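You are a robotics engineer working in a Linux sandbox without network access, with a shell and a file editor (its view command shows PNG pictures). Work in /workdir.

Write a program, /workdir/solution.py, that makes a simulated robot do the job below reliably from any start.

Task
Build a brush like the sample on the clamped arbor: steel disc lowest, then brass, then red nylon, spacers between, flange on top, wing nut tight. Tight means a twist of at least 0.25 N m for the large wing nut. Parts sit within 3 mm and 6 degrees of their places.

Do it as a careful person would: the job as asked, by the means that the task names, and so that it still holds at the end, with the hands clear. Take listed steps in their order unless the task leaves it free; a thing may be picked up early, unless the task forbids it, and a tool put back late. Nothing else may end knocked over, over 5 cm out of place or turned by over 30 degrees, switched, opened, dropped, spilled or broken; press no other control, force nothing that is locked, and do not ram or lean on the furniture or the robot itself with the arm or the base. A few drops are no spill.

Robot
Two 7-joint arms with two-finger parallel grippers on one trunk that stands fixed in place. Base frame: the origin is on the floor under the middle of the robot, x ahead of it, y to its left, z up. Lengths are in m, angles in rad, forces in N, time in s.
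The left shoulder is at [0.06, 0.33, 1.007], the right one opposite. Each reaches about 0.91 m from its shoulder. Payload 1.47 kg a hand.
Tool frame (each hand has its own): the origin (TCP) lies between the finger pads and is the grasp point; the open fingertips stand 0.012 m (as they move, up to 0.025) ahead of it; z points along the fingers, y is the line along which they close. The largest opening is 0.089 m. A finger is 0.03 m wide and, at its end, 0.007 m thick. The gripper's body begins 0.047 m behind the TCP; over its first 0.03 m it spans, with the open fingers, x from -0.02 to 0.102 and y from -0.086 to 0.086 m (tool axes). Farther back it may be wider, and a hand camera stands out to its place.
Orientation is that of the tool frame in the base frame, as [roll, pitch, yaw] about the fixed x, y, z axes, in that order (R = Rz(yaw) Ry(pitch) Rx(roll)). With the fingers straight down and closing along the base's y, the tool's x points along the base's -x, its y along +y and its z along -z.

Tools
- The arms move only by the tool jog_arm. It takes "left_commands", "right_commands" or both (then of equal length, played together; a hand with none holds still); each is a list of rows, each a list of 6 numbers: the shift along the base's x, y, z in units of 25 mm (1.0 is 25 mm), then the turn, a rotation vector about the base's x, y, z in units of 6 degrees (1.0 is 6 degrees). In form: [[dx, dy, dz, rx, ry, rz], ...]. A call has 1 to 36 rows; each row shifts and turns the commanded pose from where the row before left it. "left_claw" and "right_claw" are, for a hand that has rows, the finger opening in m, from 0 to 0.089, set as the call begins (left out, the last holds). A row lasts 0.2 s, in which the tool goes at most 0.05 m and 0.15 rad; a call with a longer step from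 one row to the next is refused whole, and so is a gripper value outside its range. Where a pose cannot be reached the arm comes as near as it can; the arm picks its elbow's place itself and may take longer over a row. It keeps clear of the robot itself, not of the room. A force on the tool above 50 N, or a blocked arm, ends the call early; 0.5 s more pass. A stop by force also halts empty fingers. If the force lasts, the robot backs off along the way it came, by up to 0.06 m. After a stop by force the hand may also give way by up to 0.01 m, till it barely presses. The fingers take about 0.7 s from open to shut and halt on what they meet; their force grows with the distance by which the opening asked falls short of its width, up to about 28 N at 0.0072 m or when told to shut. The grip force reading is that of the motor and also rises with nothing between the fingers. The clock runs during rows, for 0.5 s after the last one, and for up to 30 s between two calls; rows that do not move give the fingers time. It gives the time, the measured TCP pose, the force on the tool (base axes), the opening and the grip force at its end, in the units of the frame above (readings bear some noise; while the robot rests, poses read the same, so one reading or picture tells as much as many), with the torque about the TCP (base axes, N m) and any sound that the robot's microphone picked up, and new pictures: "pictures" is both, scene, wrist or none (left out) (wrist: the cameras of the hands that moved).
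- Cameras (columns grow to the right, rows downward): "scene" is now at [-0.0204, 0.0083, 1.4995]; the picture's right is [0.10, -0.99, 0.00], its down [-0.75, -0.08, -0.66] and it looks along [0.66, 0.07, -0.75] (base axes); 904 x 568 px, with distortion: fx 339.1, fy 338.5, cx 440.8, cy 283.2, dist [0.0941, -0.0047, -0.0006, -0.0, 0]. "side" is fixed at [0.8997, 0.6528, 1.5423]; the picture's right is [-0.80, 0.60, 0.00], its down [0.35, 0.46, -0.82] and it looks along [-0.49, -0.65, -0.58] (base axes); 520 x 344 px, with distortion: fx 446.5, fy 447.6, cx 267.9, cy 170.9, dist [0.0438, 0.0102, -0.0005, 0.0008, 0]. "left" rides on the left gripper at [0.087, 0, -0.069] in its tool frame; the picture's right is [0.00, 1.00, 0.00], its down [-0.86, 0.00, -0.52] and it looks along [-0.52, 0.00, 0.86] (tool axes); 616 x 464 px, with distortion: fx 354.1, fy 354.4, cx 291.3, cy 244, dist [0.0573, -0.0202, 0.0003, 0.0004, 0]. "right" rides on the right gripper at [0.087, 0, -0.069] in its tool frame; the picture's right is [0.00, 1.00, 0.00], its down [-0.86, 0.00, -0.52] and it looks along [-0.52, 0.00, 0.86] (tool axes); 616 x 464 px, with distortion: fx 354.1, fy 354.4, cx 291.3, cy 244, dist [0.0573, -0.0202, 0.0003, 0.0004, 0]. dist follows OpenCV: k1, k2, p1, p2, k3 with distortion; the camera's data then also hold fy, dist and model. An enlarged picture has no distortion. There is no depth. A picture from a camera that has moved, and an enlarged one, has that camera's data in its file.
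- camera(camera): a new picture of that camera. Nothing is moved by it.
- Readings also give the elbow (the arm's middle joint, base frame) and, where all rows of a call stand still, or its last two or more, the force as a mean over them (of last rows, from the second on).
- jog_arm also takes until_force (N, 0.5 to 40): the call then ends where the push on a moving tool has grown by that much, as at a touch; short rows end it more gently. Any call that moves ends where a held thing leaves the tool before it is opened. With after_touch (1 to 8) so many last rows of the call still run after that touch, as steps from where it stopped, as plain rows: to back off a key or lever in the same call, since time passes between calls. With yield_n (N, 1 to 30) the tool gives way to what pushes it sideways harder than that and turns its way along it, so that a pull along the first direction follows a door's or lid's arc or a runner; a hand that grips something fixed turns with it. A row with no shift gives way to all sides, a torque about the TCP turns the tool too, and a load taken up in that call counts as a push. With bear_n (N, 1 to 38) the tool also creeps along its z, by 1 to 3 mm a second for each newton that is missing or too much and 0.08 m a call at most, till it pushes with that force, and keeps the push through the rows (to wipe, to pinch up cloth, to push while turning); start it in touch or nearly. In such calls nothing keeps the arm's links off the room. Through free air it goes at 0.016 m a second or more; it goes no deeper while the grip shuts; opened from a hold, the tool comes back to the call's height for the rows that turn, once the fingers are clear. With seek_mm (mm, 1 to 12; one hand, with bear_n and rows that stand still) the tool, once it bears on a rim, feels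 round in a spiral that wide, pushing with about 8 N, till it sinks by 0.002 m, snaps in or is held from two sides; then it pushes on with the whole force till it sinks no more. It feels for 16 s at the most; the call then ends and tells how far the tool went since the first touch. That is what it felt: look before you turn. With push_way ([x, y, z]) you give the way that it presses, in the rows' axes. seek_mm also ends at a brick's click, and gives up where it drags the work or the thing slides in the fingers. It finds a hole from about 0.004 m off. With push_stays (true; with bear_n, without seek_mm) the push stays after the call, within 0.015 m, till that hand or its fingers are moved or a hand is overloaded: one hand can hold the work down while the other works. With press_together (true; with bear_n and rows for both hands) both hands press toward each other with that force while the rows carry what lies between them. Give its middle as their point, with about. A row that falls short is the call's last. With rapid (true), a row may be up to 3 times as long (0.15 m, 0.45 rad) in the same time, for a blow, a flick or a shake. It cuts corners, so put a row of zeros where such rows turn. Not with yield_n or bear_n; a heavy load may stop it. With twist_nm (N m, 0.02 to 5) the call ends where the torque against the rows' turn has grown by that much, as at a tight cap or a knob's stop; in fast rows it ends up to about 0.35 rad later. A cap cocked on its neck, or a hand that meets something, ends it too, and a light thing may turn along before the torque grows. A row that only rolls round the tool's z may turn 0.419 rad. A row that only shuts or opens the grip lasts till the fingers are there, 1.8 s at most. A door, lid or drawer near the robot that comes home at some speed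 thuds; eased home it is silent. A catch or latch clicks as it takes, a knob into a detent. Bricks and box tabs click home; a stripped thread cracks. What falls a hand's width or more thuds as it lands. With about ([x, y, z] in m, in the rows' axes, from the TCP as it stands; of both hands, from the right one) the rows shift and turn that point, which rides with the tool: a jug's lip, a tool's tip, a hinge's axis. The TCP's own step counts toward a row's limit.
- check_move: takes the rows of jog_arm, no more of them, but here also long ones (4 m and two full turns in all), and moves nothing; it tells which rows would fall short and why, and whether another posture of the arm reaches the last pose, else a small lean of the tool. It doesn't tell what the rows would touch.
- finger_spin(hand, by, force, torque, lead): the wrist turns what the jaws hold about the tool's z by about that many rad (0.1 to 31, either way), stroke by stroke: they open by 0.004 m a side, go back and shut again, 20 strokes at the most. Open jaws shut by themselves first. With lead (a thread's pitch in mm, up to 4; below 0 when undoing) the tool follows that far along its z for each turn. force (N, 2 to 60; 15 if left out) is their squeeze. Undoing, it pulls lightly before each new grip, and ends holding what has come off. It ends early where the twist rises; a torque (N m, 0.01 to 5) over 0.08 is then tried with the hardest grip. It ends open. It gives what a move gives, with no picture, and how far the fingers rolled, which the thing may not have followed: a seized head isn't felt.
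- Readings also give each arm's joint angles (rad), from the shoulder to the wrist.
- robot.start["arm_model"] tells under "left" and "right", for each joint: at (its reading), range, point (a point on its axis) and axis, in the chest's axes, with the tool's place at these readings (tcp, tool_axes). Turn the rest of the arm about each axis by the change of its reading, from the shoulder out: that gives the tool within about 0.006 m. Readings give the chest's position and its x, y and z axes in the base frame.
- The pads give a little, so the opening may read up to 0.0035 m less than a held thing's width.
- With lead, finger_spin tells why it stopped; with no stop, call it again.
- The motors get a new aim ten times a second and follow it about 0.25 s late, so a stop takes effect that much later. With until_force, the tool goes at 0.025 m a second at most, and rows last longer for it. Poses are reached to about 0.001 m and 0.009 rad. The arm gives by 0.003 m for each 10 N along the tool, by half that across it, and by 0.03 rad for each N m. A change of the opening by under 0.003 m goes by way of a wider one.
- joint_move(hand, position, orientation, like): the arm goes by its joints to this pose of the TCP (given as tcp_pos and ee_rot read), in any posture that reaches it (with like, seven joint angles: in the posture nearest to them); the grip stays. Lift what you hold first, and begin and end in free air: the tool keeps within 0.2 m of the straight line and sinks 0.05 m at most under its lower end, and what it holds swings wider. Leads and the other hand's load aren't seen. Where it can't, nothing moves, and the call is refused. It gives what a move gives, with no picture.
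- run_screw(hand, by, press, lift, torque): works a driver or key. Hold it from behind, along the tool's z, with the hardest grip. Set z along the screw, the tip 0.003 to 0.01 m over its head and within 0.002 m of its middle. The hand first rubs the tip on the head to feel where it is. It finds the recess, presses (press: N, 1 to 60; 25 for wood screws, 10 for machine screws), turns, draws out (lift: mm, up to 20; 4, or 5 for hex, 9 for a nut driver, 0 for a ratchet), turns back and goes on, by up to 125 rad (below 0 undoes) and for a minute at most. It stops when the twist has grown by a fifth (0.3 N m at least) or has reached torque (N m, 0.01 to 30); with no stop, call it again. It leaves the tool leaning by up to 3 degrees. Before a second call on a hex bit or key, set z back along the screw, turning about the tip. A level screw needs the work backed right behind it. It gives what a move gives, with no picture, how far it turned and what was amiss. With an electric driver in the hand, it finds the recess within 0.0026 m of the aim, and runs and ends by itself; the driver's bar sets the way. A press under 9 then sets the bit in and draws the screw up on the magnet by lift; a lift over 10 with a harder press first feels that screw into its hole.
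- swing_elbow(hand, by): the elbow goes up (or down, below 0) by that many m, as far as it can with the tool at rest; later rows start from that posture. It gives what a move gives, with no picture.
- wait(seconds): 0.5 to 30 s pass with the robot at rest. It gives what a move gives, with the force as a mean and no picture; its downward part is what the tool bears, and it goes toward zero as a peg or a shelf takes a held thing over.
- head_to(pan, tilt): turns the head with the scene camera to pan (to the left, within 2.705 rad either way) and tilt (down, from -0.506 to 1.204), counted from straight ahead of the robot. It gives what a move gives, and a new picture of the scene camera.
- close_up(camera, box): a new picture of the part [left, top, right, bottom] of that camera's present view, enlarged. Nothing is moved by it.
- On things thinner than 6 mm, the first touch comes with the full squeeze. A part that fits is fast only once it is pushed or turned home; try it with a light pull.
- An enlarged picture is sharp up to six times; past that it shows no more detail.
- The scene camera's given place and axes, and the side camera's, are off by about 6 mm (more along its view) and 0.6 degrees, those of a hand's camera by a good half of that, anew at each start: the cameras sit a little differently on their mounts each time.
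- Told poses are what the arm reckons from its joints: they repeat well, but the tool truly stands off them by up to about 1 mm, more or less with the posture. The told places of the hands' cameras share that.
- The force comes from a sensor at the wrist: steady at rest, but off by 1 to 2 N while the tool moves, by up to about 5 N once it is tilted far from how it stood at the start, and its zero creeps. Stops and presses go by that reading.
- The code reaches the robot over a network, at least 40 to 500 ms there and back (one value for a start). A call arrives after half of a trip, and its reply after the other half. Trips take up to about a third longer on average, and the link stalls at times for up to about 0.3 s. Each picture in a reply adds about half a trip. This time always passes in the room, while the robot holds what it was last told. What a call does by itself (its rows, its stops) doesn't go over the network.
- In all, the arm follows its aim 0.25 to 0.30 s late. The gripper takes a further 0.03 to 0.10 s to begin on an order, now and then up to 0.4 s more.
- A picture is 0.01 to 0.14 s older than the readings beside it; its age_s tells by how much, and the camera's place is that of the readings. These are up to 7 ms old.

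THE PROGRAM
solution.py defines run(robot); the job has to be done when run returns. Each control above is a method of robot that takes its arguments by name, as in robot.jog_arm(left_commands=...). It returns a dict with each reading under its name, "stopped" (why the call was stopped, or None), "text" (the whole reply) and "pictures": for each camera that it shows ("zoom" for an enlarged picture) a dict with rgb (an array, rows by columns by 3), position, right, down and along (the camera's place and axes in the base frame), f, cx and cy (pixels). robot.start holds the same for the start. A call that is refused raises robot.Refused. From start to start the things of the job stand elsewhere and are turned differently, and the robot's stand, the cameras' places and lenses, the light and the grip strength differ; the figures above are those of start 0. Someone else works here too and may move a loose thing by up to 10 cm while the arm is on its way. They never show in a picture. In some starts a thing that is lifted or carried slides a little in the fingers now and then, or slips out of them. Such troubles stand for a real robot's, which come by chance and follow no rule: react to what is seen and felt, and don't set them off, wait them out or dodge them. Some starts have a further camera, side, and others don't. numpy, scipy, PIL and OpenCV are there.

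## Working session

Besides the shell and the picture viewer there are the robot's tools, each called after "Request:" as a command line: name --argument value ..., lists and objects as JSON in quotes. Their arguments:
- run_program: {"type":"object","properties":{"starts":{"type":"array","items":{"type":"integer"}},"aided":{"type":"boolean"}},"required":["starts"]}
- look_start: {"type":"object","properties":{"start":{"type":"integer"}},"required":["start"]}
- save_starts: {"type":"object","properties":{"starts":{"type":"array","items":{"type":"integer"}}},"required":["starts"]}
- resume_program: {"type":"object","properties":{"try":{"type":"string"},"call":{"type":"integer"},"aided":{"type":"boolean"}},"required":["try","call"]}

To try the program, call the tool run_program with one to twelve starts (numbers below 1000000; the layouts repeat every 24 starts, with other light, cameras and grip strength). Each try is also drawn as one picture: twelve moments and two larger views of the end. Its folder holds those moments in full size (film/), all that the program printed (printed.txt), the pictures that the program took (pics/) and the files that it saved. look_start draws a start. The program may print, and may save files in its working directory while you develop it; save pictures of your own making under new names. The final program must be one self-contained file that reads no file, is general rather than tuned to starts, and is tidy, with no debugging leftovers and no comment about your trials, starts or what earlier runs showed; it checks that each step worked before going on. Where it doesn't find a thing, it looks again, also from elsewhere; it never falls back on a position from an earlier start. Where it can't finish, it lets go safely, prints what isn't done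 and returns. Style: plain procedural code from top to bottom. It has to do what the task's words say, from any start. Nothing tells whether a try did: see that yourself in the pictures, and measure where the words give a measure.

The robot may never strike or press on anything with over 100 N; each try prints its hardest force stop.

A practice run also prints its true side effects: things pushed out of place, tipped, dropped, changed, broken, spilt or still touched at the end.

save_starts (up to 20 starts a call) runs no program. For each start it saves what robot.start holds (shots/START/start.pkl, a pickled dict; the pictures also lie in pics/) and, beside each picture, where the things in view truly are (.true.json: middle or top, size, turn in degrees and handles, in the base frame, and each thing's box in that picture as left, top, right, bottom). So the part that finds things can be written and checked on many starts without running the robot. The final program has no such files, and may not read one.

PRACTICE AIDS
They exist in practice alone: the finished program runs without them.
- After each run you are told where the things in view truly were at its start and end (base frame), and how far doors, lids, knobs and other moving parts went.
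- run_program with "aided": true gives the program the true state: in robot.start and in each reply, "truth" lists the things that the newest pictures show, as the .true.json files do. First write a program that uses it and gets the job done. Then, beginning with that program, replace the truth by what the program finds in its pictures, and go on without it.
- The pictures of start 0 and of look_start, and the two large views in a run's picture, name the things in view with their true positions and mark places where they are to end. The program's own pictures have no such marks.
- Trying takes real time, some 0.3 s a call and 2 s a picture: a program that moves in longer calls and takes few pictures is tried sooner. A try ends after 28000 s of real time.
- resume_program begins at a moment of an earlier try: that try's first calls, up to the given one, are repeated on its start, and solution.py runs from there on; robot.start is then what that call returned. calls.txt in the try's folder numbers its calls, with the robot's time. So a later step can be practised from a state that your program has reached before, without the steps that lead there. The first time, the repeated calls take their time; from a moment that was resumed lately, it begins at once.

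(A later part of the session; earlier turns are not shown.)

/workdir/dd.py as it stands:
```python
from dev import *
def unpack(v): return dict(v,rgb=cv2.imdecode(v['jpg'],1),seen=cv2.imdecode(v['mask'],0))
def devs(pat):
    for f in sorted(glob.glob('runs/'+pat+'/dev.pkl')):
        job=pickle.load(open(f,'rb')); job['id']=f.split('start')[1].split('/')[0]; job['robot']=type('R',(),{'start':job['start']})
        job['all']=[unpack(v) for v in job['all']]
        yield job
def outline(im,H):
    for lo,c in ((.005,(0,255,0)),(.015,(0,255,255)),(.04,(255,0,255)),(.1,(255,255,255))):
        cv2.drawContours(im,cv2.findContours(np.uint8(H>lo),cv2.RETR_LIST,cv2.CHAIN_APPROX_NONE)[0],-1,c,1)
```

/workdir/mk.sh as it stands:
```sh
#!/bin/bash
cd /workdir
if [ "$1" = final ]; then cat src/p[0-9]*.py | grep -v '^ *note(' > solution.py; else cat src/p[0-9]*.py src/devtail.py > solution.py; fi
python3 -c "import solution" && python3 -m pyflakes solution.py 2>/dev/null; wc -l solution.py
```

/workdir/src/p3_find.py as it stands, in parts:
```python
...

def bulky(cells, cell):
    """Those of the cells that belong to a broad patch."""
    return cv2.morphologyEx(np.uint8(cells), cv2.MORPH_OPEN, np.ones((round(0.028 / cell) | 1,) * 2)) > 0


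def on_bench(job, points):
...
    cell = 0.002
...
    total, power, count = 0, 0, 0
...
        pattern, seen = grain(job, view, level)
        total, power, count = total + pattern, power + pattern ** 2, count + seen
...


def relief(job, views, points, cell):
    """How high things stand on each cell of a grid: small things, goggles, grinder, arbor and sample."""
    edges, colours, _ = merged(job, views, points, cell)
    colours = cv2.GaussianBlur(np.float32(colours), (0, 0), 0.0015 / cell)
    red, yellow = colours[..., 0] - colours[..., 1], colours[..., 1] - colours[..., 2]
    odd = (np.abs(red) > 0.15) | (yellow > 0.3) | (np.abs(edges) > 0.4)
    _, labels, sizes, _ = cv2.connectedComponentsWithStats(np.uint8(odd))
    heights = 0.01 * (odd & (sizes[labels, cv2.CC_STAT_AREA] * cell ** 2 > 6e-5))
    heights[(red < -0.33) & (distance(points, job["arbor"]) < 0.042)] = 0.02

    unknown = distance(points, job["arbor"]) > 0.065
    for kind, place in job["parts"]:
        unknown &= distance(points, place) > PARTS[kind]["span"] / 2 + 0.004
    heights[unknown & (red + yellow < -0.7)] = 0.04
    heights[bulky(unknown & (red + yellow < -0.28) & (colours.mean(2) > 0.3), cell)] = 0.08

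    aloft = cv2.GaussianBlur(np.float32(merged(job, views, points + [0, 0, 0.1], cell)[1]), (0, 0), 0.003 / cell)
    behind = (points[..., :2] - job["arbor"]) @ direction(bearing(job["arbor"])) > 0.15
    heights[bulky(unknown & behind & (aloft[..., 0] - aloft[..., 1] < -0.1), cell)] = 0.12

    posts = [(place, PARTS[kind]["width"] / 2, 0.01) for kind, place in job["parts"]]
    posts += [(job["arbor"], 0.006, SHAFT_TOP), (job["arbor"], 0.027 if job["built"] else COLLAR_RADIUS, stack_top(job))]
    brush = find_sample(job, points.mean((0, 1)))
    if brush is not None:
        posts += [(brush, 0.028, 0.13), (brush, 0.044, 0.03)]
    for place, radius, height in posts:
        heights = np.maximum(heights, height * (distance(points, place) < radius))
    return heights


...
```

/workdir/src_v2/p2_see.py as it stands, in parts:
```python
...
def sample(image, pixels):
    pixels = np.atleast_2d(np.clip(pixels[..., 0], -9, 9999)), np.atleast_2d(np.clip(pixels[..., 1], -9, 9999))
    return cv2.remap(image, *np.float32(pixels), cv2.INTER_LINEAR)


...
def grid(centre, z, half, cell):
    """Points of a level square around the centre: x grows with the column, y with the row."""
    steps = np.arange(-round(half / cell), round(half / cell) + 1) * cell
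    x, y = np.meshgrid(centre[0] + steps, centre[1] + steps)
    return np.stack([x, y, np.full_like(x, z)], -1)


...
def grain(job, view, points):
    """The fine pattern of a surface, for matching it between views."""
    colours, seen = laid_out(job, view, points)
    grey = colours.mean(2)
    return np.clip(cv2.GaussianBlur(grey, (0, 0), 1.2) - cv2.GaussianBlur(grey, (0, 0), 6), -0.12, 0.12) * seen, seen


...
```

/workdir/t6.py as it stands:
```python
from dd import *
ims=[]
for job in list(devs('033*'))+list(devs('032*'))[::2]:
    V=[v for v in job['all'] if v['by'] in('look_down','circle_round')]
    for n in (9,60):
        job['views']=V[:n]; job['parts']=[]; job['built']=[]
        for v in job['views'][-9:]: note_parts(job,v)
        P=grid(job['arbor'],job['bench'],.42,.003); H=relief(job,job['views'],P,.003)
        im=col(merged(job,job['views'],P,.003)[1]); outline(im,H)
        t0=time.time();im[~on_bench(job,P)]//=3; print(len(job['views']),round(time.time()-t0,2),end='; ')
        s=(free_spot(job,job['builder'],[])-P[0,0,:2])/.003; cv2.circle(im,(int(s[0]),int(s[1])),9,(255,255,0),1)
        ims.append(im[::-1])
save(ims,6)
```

View /workdir/pics/a.png

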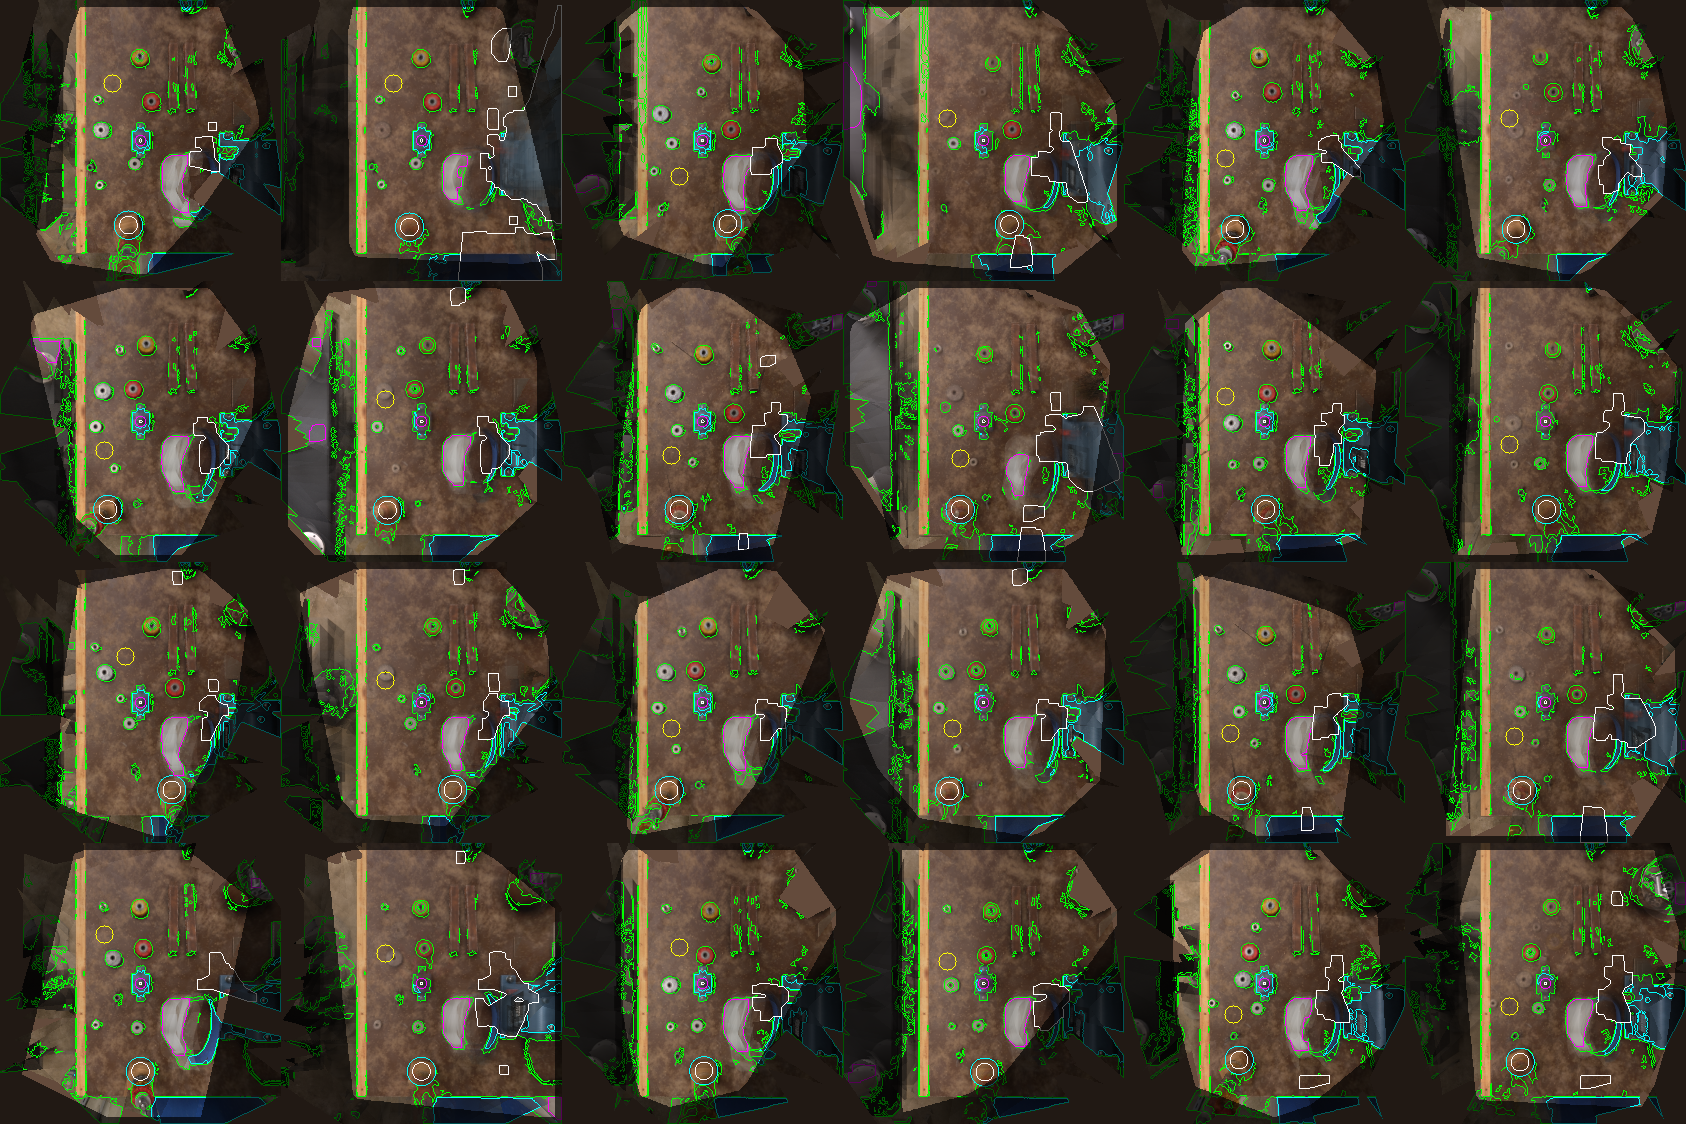

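```bash
cd /workdir && python3 - <<'EOF'
def between(f,a,b,new):
    s=open(f).read(); i=s.index(a); j=s.index(b,i) if b else len(s); open(f,'w').write(s[:i]+new+s[j:])
f='src/p3_find.py'
between(f,'def on_bench','def relief','''def bulky(cells, cell):
    """Those of the cells that belong to a broad patch."""
    return cv2.morphologyEx(np.uint8(cells), cv2.MORPH_OPEN, np.ones((round(0.028 / cell) | 1,) * 2)) > 0


def on_bench(job, points):
    """Which points lie over the bench top: around there, views from different places show the same grain."""
    cell = 0.002
    level = grid(job["arbor"], job["bench"], 0.4, cell)
    total, power, count = 0, 0, 0
    for view in {tuple(np.round(view["position"][:2] / 0.1)): view for view in job["views"]}.values():
        pattern, seen = grain(job, view, level)
        total, power, count = total + pattern, power + pattern ** 2, count + seen
    agreed = cv2.blur(total ** 2 - power, (21, 21)) > 0.25 * cv2.blur(power * (count - 1), (21, 21)) + 1e-5
    filled = cv2.morphologyEx(np.uint8(bulky(agreed, cell / 2)), cv2.MORPH_CLOSE, np.ones((41, 41)), borderValue=0)
    return sample(filled, (points - level[0, 0])[..., :2] / cell) > 0


''')
EOF
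./mk.sh; python3 t6.py
```

```text
1139 solution.py
9 0.07; 50 0.28; 9 0.06; 60 0.13; 9 0.05; 39 0.12; 9 0.07; 32 0.1; 9 0.06; 33 0.12; 9 0.06; 35 0.09; 9 0.07; 22 0.09; 9 0.07; 18 0.1; 9 0.07; 20 0.12; 9 0.07; 30 0.11; 9 0.07; 18 0.09; 9 0.05; 39 0.12; 
```

View /workdir/pics/a.png

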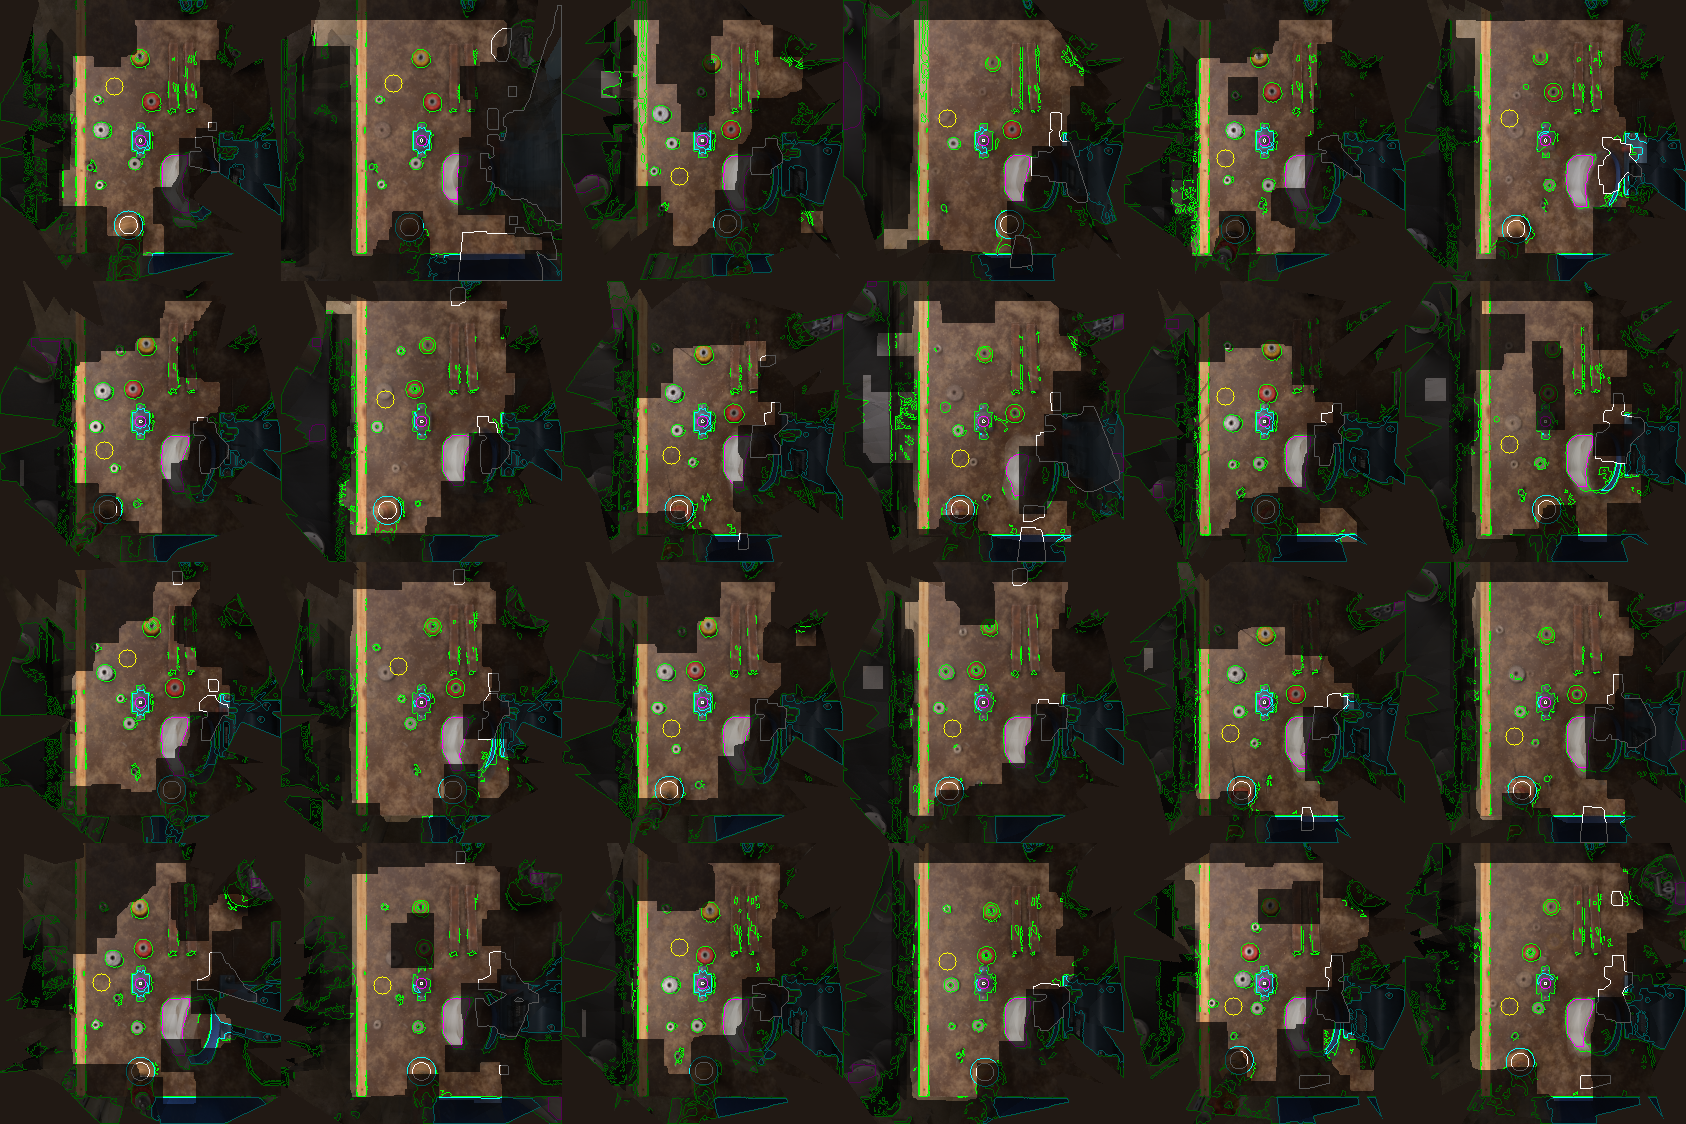

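```bash
cd /workdir && ls && cat mk.sh && cat src/p0_head.py src/p1_move.py src/p2_see.py
```

```text
cal0.pkl
cal_try.py
dd.py
dev.py
dr.py
dv.py
exp_base.py
geo.py
geo2.py
jv.py
lib.py
mk.sh
mki.sh
mkx.sh
mont.py
pics
pk.py
runs
shots
sil.py
solution.py
src
src_v1
src_v2
start0
summ.py
t1.py
t2.py
t3.py
t4.py
t5.py
t6.py
t7.py
xnut.txt
#!/bin/bash
cd /workdir
if [ "$1" = final ]; then cat src/p[0-9]*.py | grep -v '^ *note(' > solution.py; else cat src/p[0-9]*.py src/devtail.py > solution.py; fi
python3 -c "import solution" && python3 -m pyflakes solution.py 2>/dev/null; wc -l solution.py
"""Builds the brush on the clamped arbor and tightens its wing nut.

Lengths are in metres and angles in radians. A height counts from the bench top, a z from the floor.
A hand's heading is the direction, seen from above, in which its camera stands out from the tool.
A step that goes wrong raises RuntimeError; it is then tried anew from a fresh look.
"""
import itertools

import cv2
import numpy as np
from scipy.optimize import least_squares
from scipy.spatial.transform import Rotation

OTHER = {"left": "right", "right": "left"}
OPEN = 0.0888
ARM_LENGTH, TOOL_LENGTH, WRIST_OFFSET = 0.646, 0.2468, 0.076
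TRAVEL_HEIGHT, LOOK_HEIGHT = 0.19, 0.26

SHAFT_TOP, COLLAR_TOP, COLLAR_RADIUS, BORE_RADIUS = 0.121, 0.050, 0.017, 0.0054
STACK = ["steel", "spacer", "brass", "spacer", "nylon", "flange"]
DISC = {"width": 0.052, "span": 0.052, "thickness": 0.010, "circles": [0.0135, 0.025], "opening": 0.066}
PARTS = {"steel": DISC, "brass": DISC, "nylon": DISC,
         "spacer": {"width": 0.022, "span": 0.022, "thickness": 0.009, "circles": [0.011], "opening": 0.036},
         "flange": {"width": 0.034, "span": 0.034, "thickness": 0.008, "circles": [0.017], "opening": 0.048},
         "nut": {"width": 0.019, "span": 0.047, "thickness": 0.010, "circles": [0.0093], "opening": 0.044}}
# Half the outline of the nut on its side, from above: x runs from the hub to the wings.
TOPPLED_NUT = [(0.0, 0.0), (-0.003, 0.0095), (0.005, 0.014), (0.0065, 0.019), (0.005, 0.0222), (-0.0005, 0.0237),
               (-0.0095, 0.0155), (-0.0125, 0.0095), (-0.016, 0.005)]
THREAD_PITCH, NUT_DEPTH = 0.0015, 0.028
FINAL_TWIST = 0.45

# The pitches of the hand for plain grips, and those between which it turns a toppled part over.
PITCHES, TURN_FROM, TURN_TO = (0.0, 0.17, -0.17, 0.4, -0.4), -0.55, 0.95
# For each pitch, how far the TCP stands from the part along the heading.
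GRIP_SHIFTS = {0.0: 0.0, 0.17: -0.0095, -0.17: 0.0095, 0.4: -0.004, -0.4: 0.004, TURN_FROM: 0.002, TURN_TO: -0.02}


# ---------------------------------------------------------------- moving

def wrap(angle):
    return (angle + np.pi) % (2 * np.pi) - np.pi


def direction(angle):
    return np.stack([np.cos(angle), np.sin(angle)], -1)


def bearing(vector):
    return np.arctan2(vector[1], vector[0])


def reading(job, hand, name):
    return np.array(job["reading"][hand + "_" + name], float)


def distance(points, place):
    """Level distances of the points from the place."""
    return np.linalg.norm(points[..., :2] - place[:2], axis=-1)


def over_bench(job, place, height):
    return np.array([place[0], place[1], job["bench"] + height])


def fingertip(opening):
    """How far the fingertips stand ahead of the TCP."""
    return np.interp(opening, [0, 0.02, 0.035, 0.05, 0.07, OPEN], [0.0244, 0.0255, 0.0247, 0.0232, 0.019, 0.0123])


def tipping(toward, angle):
    """The rotation vector that tips the fingers from straight down toward that bearing."""
    return angle * np.append(direction(toward - np.pi / 2), 0)


def attitude(heading, lean):
    """The tool's orientation: fingers down, then tipped by the rotation vector lean."""
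    return Rotation.from_rotvec(lean) * Rotation.from_euler("xyz", [np.pi, 0, heading])


def tool_pose(job, hand):
    """Position, heading and lean of the tool as measured."""
    turn = Rotation.from_euler("xyz", reading(job, hand, "ee_rot"))
    lean = np.cross([0, 0, -1], turn.apply([0, 0, 1]))
    lean /= np.sinc(np.arccos(np.clip(-turn.apply([0, 0, 1])[2], -1, 1)) / np.pi)
    return reading(job, hand, "tcp_pos"), bearing((Rotation.from_rotvec(-lean) * turn).apply([1, 0, 0])), lean


def shoulder(job, hand):
    start = job["robot"].start
    return np.array(start["chest position"]) + np.array(start["arm_model"][hand]["point"][0]) @ start["chest axes"]


def outward(job, hand, place):
    return bearing(place[:2] - shoulder(job, hand)[:2])


def lean_needed(job, hand, position, lean=np.zeros(3)):
    """How much further the tool has to lean outward for the arm to reach the position."""
    more = np.arange(0, 1.2, 0.004)
    axes = Rotation.from_rotvec(lean + np.outer(more, tipping(outward(job, hand, position), 1))).apply([0, 0, -1])
    wrist = position - TOOL_LENGTH * axes - shoulder(job, hand)
    along, across = np.sum(wrist * axes, 1), np.linalg.norm(np.cross(wrist, axes), axis=1)
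    return more[np.hypot(along, across - WRIST_OFFSET) < ARM_LENGTH].min(initial=more[-1])


def middle_heading(job, hand):
    """The heading at which the last joint stands in the middle of its range."""
    model = job["robot"].start["arm_model"][hand]
    sense = np.sign(np.dot(model["axis"][6], model["tool_axes"][2]))
    return tool_pose(job, hand)[1] + sense * reading(job, hand, "joint angles")[6]


def jog(job, hand, rows, claw=None, **options):
    """Plays rows of shifts (m) and turns (rad); tells whether the call was stopped."""
    options[hand + "_commands"] = (np.reshape(rows, (-1, 6)) / np.repeat([0.025, np.radians(6)], 3)).tolist()
    if claw is not None:
        options[hand + "_claw"] = float(claw)
    job["reading"] = job["robot"].jog_arm(**options)
    return job["reading"]["stopped"] is not None


def rest(job, hand, rows=3, claw=None, **options):
    return jog(job, hand, np.zeros((rows, 6)), claw, **options)


def move(job, hand, position, heading=None, pitch=0.0, step=0.03, claw=None, **options):
    """Goes straight to the position, the fingers pitched toward the heading and leaning outward if the reach demands."""
    start, first_heading, first_lean = tool_pose(job, hand)
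    middle = middle_heading(job, hand)
    heading = first_heading if heading is None else middle + wrap(heading - middle)
    lean = tipping(heading, pitch)
    lean += tipping(outward(job, hand, position), lean_needed(job, hand, position, lean))
    turn = abs(heading - first_heading) + np.linalg.norm(lean - first_lean)
    count = int(max(np.linalg.norm(position - start) / step, turn / 0.14)) + 1
    turns = [attitude(first_heading + share * (heading - first_heading), first_lean + share * (lean - first_lean))
             for share in np.linspace(0, 1, count + 1)]
    rows = [np.append((position - start) / count, (after * before.inv()).as_rotvec())
            for before, after in zip(turns, turns[1:])] + [np.zeros(6)] * 2
    return any(jog(job, hand, rows[first:first + 36], claw, **options) for first in range(0, len(rows), 36))


def go(job, hand, position, heading=None, pitch=0.0, tolerance=0.005, **options):
    """Moves through free air and corrects until the tool stands within the tolerance."""
    for _ in range(4):
        if move(job, hand, position, heading, pitch, **options):
            raise RuntimeError(job["reading"]["stopped"])
        miss = np.linalg.norm(tool_pose(job, hand)[0] - position)
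        if miss < tolerance:
            break
    askew = 0 if heading is None else abs(wrap(tool_pose(job, hand)[1] - heading))
    if miss > max(tolerance, 0.003) or askew > 0.15:
        raise RuntimeError("the %s arm does not reach %s" % (hand, position.round(3)))


def rise(job, hand):
    """Lifts the tool straight up over everything that stands on the bench."""
    position = tool_pose(job, hand)[0]
    if position[2] < job["bench"] + TRAVEL_HEIGHT - 0.01:
        move(job, hand, over_bench(job, position, TRAVEL_HEIGHT), step=0.02)


def park(job, hand):
    """Takes the hand aside, out of the other arm's way and out of the head's view."""
    rise(job, hand)
    base = shoulder(job, hand)
    side = np.sign(base[1] - shoulder(job, OTHER[hand])[1])
    place = base + [0.27, 0.12 * side, 0.21]
    if np.linalg.norm(tool_pose(job, hand)[0] - place) > 0.02:
        go(job, hand, place, outward(job, hand, place) - side, tolerance=0.05)


def unwind(job, hand):
    """Gives the arm a new posture if its first joint has strayed toward its stop."""
    if abs(reading(job, hand, "joint angles")[0]) > 1.2:
        park(job, hand)
        try:
            job["reading"] = job["robot"].joint_move(
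                hand=hand, position=job["reading"][hand + "_tcp_pos"], orientation=job["reading"][hand + "_ee_rot"],
                like=[0, -0.3, 0, 1.5, 0, 1.8, 0])
        except job["robot"].Refused as refusal:
            print("The %s arm keeps its posture: %s" % (hand, refusal))


# ---------------------------------------------------------------- pictures

def make_view(picture, name):
    """A picture without distortion, together with its camera's data."""
    lens = np.array([[picture["f"], 0, picture["cx"]], [0, picture.get("fy", picture["f"]), picture["cy"]], [0, 0, 1]])
    rgb = np.ascontiguousarray(picture["rgb"], np.uint8)
    seen = np.pad(np.ones(np.subtract(rgb.shape[:2], 6), np.uint8), 3)
    if picture.get("dist") is not None:
        rgb, seen = (cv2.undistort(image, lens, np.array(picture["dist"], float)) for image in (rgb, seen))
    axes = Rotation.from_matrix(np.stack([picture["right"], picture["down"], picture["along"]], 1)).as_matrix()
    return {"name": name, "rgb": rgb, "seen": seen, "lens": lens, "axes": axes, "position": np.array(picture["position"], float)}


def camera_pose(job, view):
    """Place and axes of the view's camera, corrected by what is known of its mount."""
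    mount = job["mount"].get(view["name"], np.zeros(6))
    return view["position"] + view["axes"] @ mount[:3], view["axes"] @ Rotation.from_rotvec(mount[3:]).as_matrix()


def project(job, view, points):
    """Pixels and depths of points in the view."""
    position, axes = camera_pose(job, view)
    scaled = (points - position) @ axes @ view["lens"].T
    depth = np.maximum(scaled[..., 2], 1e-3)
    return scaled[..., :2] / depth[..., None], depth


def sample(image, pixels):
    pixels = np.atleast_2d(np.clip(pixels[..., 0], -9, 9999)), np.atleast_2d(np.clip(pixels[..., 1], -9, 9999))
    return cv2.remap(image, *np.float32(pixels), cv2.INTER_LINEAR)


def look(job, hand):
    """A new view from the hand's camera, with the fingers masked out and the bench's usual colour noted."""
    view = make_view(job["robot"].camera(camera=hand)["pictures"][hand], hand)
    position, heading, lean = tool_pose(job, hand)
    opening = reading(job, hand, "grip_width")
    inner, tip = opening / 2, fingertip(opening)
    for side in (-1, 1):
        finger = (-0.018, 0.018), (side * (inner - 0.003), side * (inner + 0.013)), (tip - 0.05, tip + 0.003)
        linkage = (-0.012, 0.012), (side * inner, side * 0.09), (-0.06, tip - 0.045)
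        for block in (finger, linkage):
            corners = position + attitude(heading, lean).apply(list(itertools.product(*block)))
            cv2.fillConvexPoly(view["seen"], cv2.convexHull(np.int32(project(job, view, corners)[0])), 0)
    colours = np.log(np.float32(view["rgb"][view["seen"] > 0][::7]) + 10)
    warmth = colours[:, 0] - colours[:, 1]
    view["tint"] = np.median(colours[warmth >= min(0.1, warmth.max())], 0)
    return view


def grid(centre, z, half, cell):
    """Points of a level square around the centre: x grows with the column, y with the row."""
    steps = np.arange(-round(half / cell), round(half / cell) + 1) * cell
    x, y = np.meshgrid(centre[0] + steps, centre[1] + steps)
    return np.stack([x, y, np.full_like(x, z)], -1)


def laid_out(job, view, points):
    """The view's logarithmic colours at a grid of points, and where it sees them."""
    pixels = project(job, view, points)[0]
    return np.log(np.float32(sample(view["rgb"], pixels)) + 10), sample(view["seen"], pixels) > 0


def grain(job, view, points):
    """The fine pattern of a surface, for matching it between views."""
    colours, seen = laid_out(job, view, points)
    grey = colours.mean(2)
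    return np.clip(cv2.GaussianBlur(grey, (0, 0), 1.2) - cv2.GaussianBlur(grey, (0, 0), 6), -0.12, 0.12) * seen, seen


def head_aim(view, z):
    along = view["axes"][:, 2]
    return (view["position"] + along * (z - view["position"][2]) / along[2])[:2]


def rough_bench(job, views):
    """The height at which the head's and the hands' views agree best."""
    def agreement(z):
        patterns = [grain(job, view, grid(head_aim(views[0], z), z, 0.3, 0.003))[0] for view in views]
        return sum(cv2.matchTemplate(one, other[6:-6, 6:-6], cv2.TM_CCORR).max()
                   for one, other in itertools.combinations(patterns, 2))
    return max(np.arange(0.7, 1.0, 0.01), key=agreement)


def summit(scores):
    """Column and row of the highest score, refined between the cells; None on the border."""
    row, column = np.unravel_index(scores.argmax(), scores.shape)
    if not (0 < row < scores.shape[0] - 1 and 0 < column < scores.shape[1] - 1):
        return None
    lines = scores[row, column - 1:column + 2], scores[row - 1:row + 2, column]
    return np.array([column, row]) + [(a - c) / (2 * (a + c - 2 * b) - 1e-9) for a, b, c in lines]


def matched_patches(one, other, search):
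    """Cells of one pattern and the cells of the other that show the same patch."""
    half, pairs = 18, []
    edge = half + search
    for row, column in itertools.product(range(edge, len(one[0]) - edge, 25), repeat=2):
        patch = np.s_[row - half:row + half + 1, column - half:column + half + 1]
        if one[1][patch].all() and other[1][patch].all():
            scores = cv2.matchTemplate(other[0][row - edge:row + edge + 1, column - edge:column + edge + 1],
                                       one[0][patch], cv2.TM_CCOEFF_NORMED)
            top = summit(scores) if scores.max() > 0.75 else None
            if top is not None:
                pairs.append([(column, row), top + (column - search, row - search)])
    return np.reshape(pairs, (-1, 2, 2))


def calibrate(job, hand, centre):
    """Fits the camera's mount and the bench height so that the bench's grain agrees in all views."""
    views = [view for view in job["views"] if view["name"] == hand]
    for cell, search in ((0.002, 14), (0.001, 8), (0.001, 3)):
        points = grid(centre, job["bench"], 0.25, cell)
        patterns = [grain(job, view, points) for view in views]
        rays = []
        for pair in itertools.combinations(range(len(views)), 2):
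            cells = matched_patches(patterns[pair[0]], patterns[pair[1]], search)
            places = points[0, 0] + np.pad(cells * cell, ((0, 0), (0, 0), (0, 1)))
            poses = [camera_pose(job, views[index]) for index in pair]
            rays.append([(index, (places[:, k] - poses[k][0]) @ poses[k][1]) for k, index in enumerate(pair)])

        def misses(guess):
            poses = [camera_pose({"mount": {hand: guess[:6]}}, view) for view in views]

            def landing(index, ray):
                ray = ray @ poses[index][1].T
                return poses[index][0][:2] + ray[:, :2] * (guess[6] - poses[index][0][2]) / ray[:, 2:]
            return np.concatenate([(landing(*one) - landing(*other)).ravel() / cell for one, other in rays])

        def costs(guess):
            softened = np.arcsinh(misses(guess) / 0.3) * 0.6
            return np.append(softened * np.sqrt(10 * len(views) / max(len(softened), 1)), guess[:6] / 0.005)

        fit = least_squares(costs, np.append(job["mount"].get(hand, np.zeros(6)), job["bench"]), x_scale=0.003)
        job["mount"][hand], job["bench"] = fit.x[:6], fit.x[6]
    if np.sum(np.abs(misses(fit.x)) < 0.5) < 40:
        raise RuntimeError("the %s camera does not make out the bench" % hand)
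```

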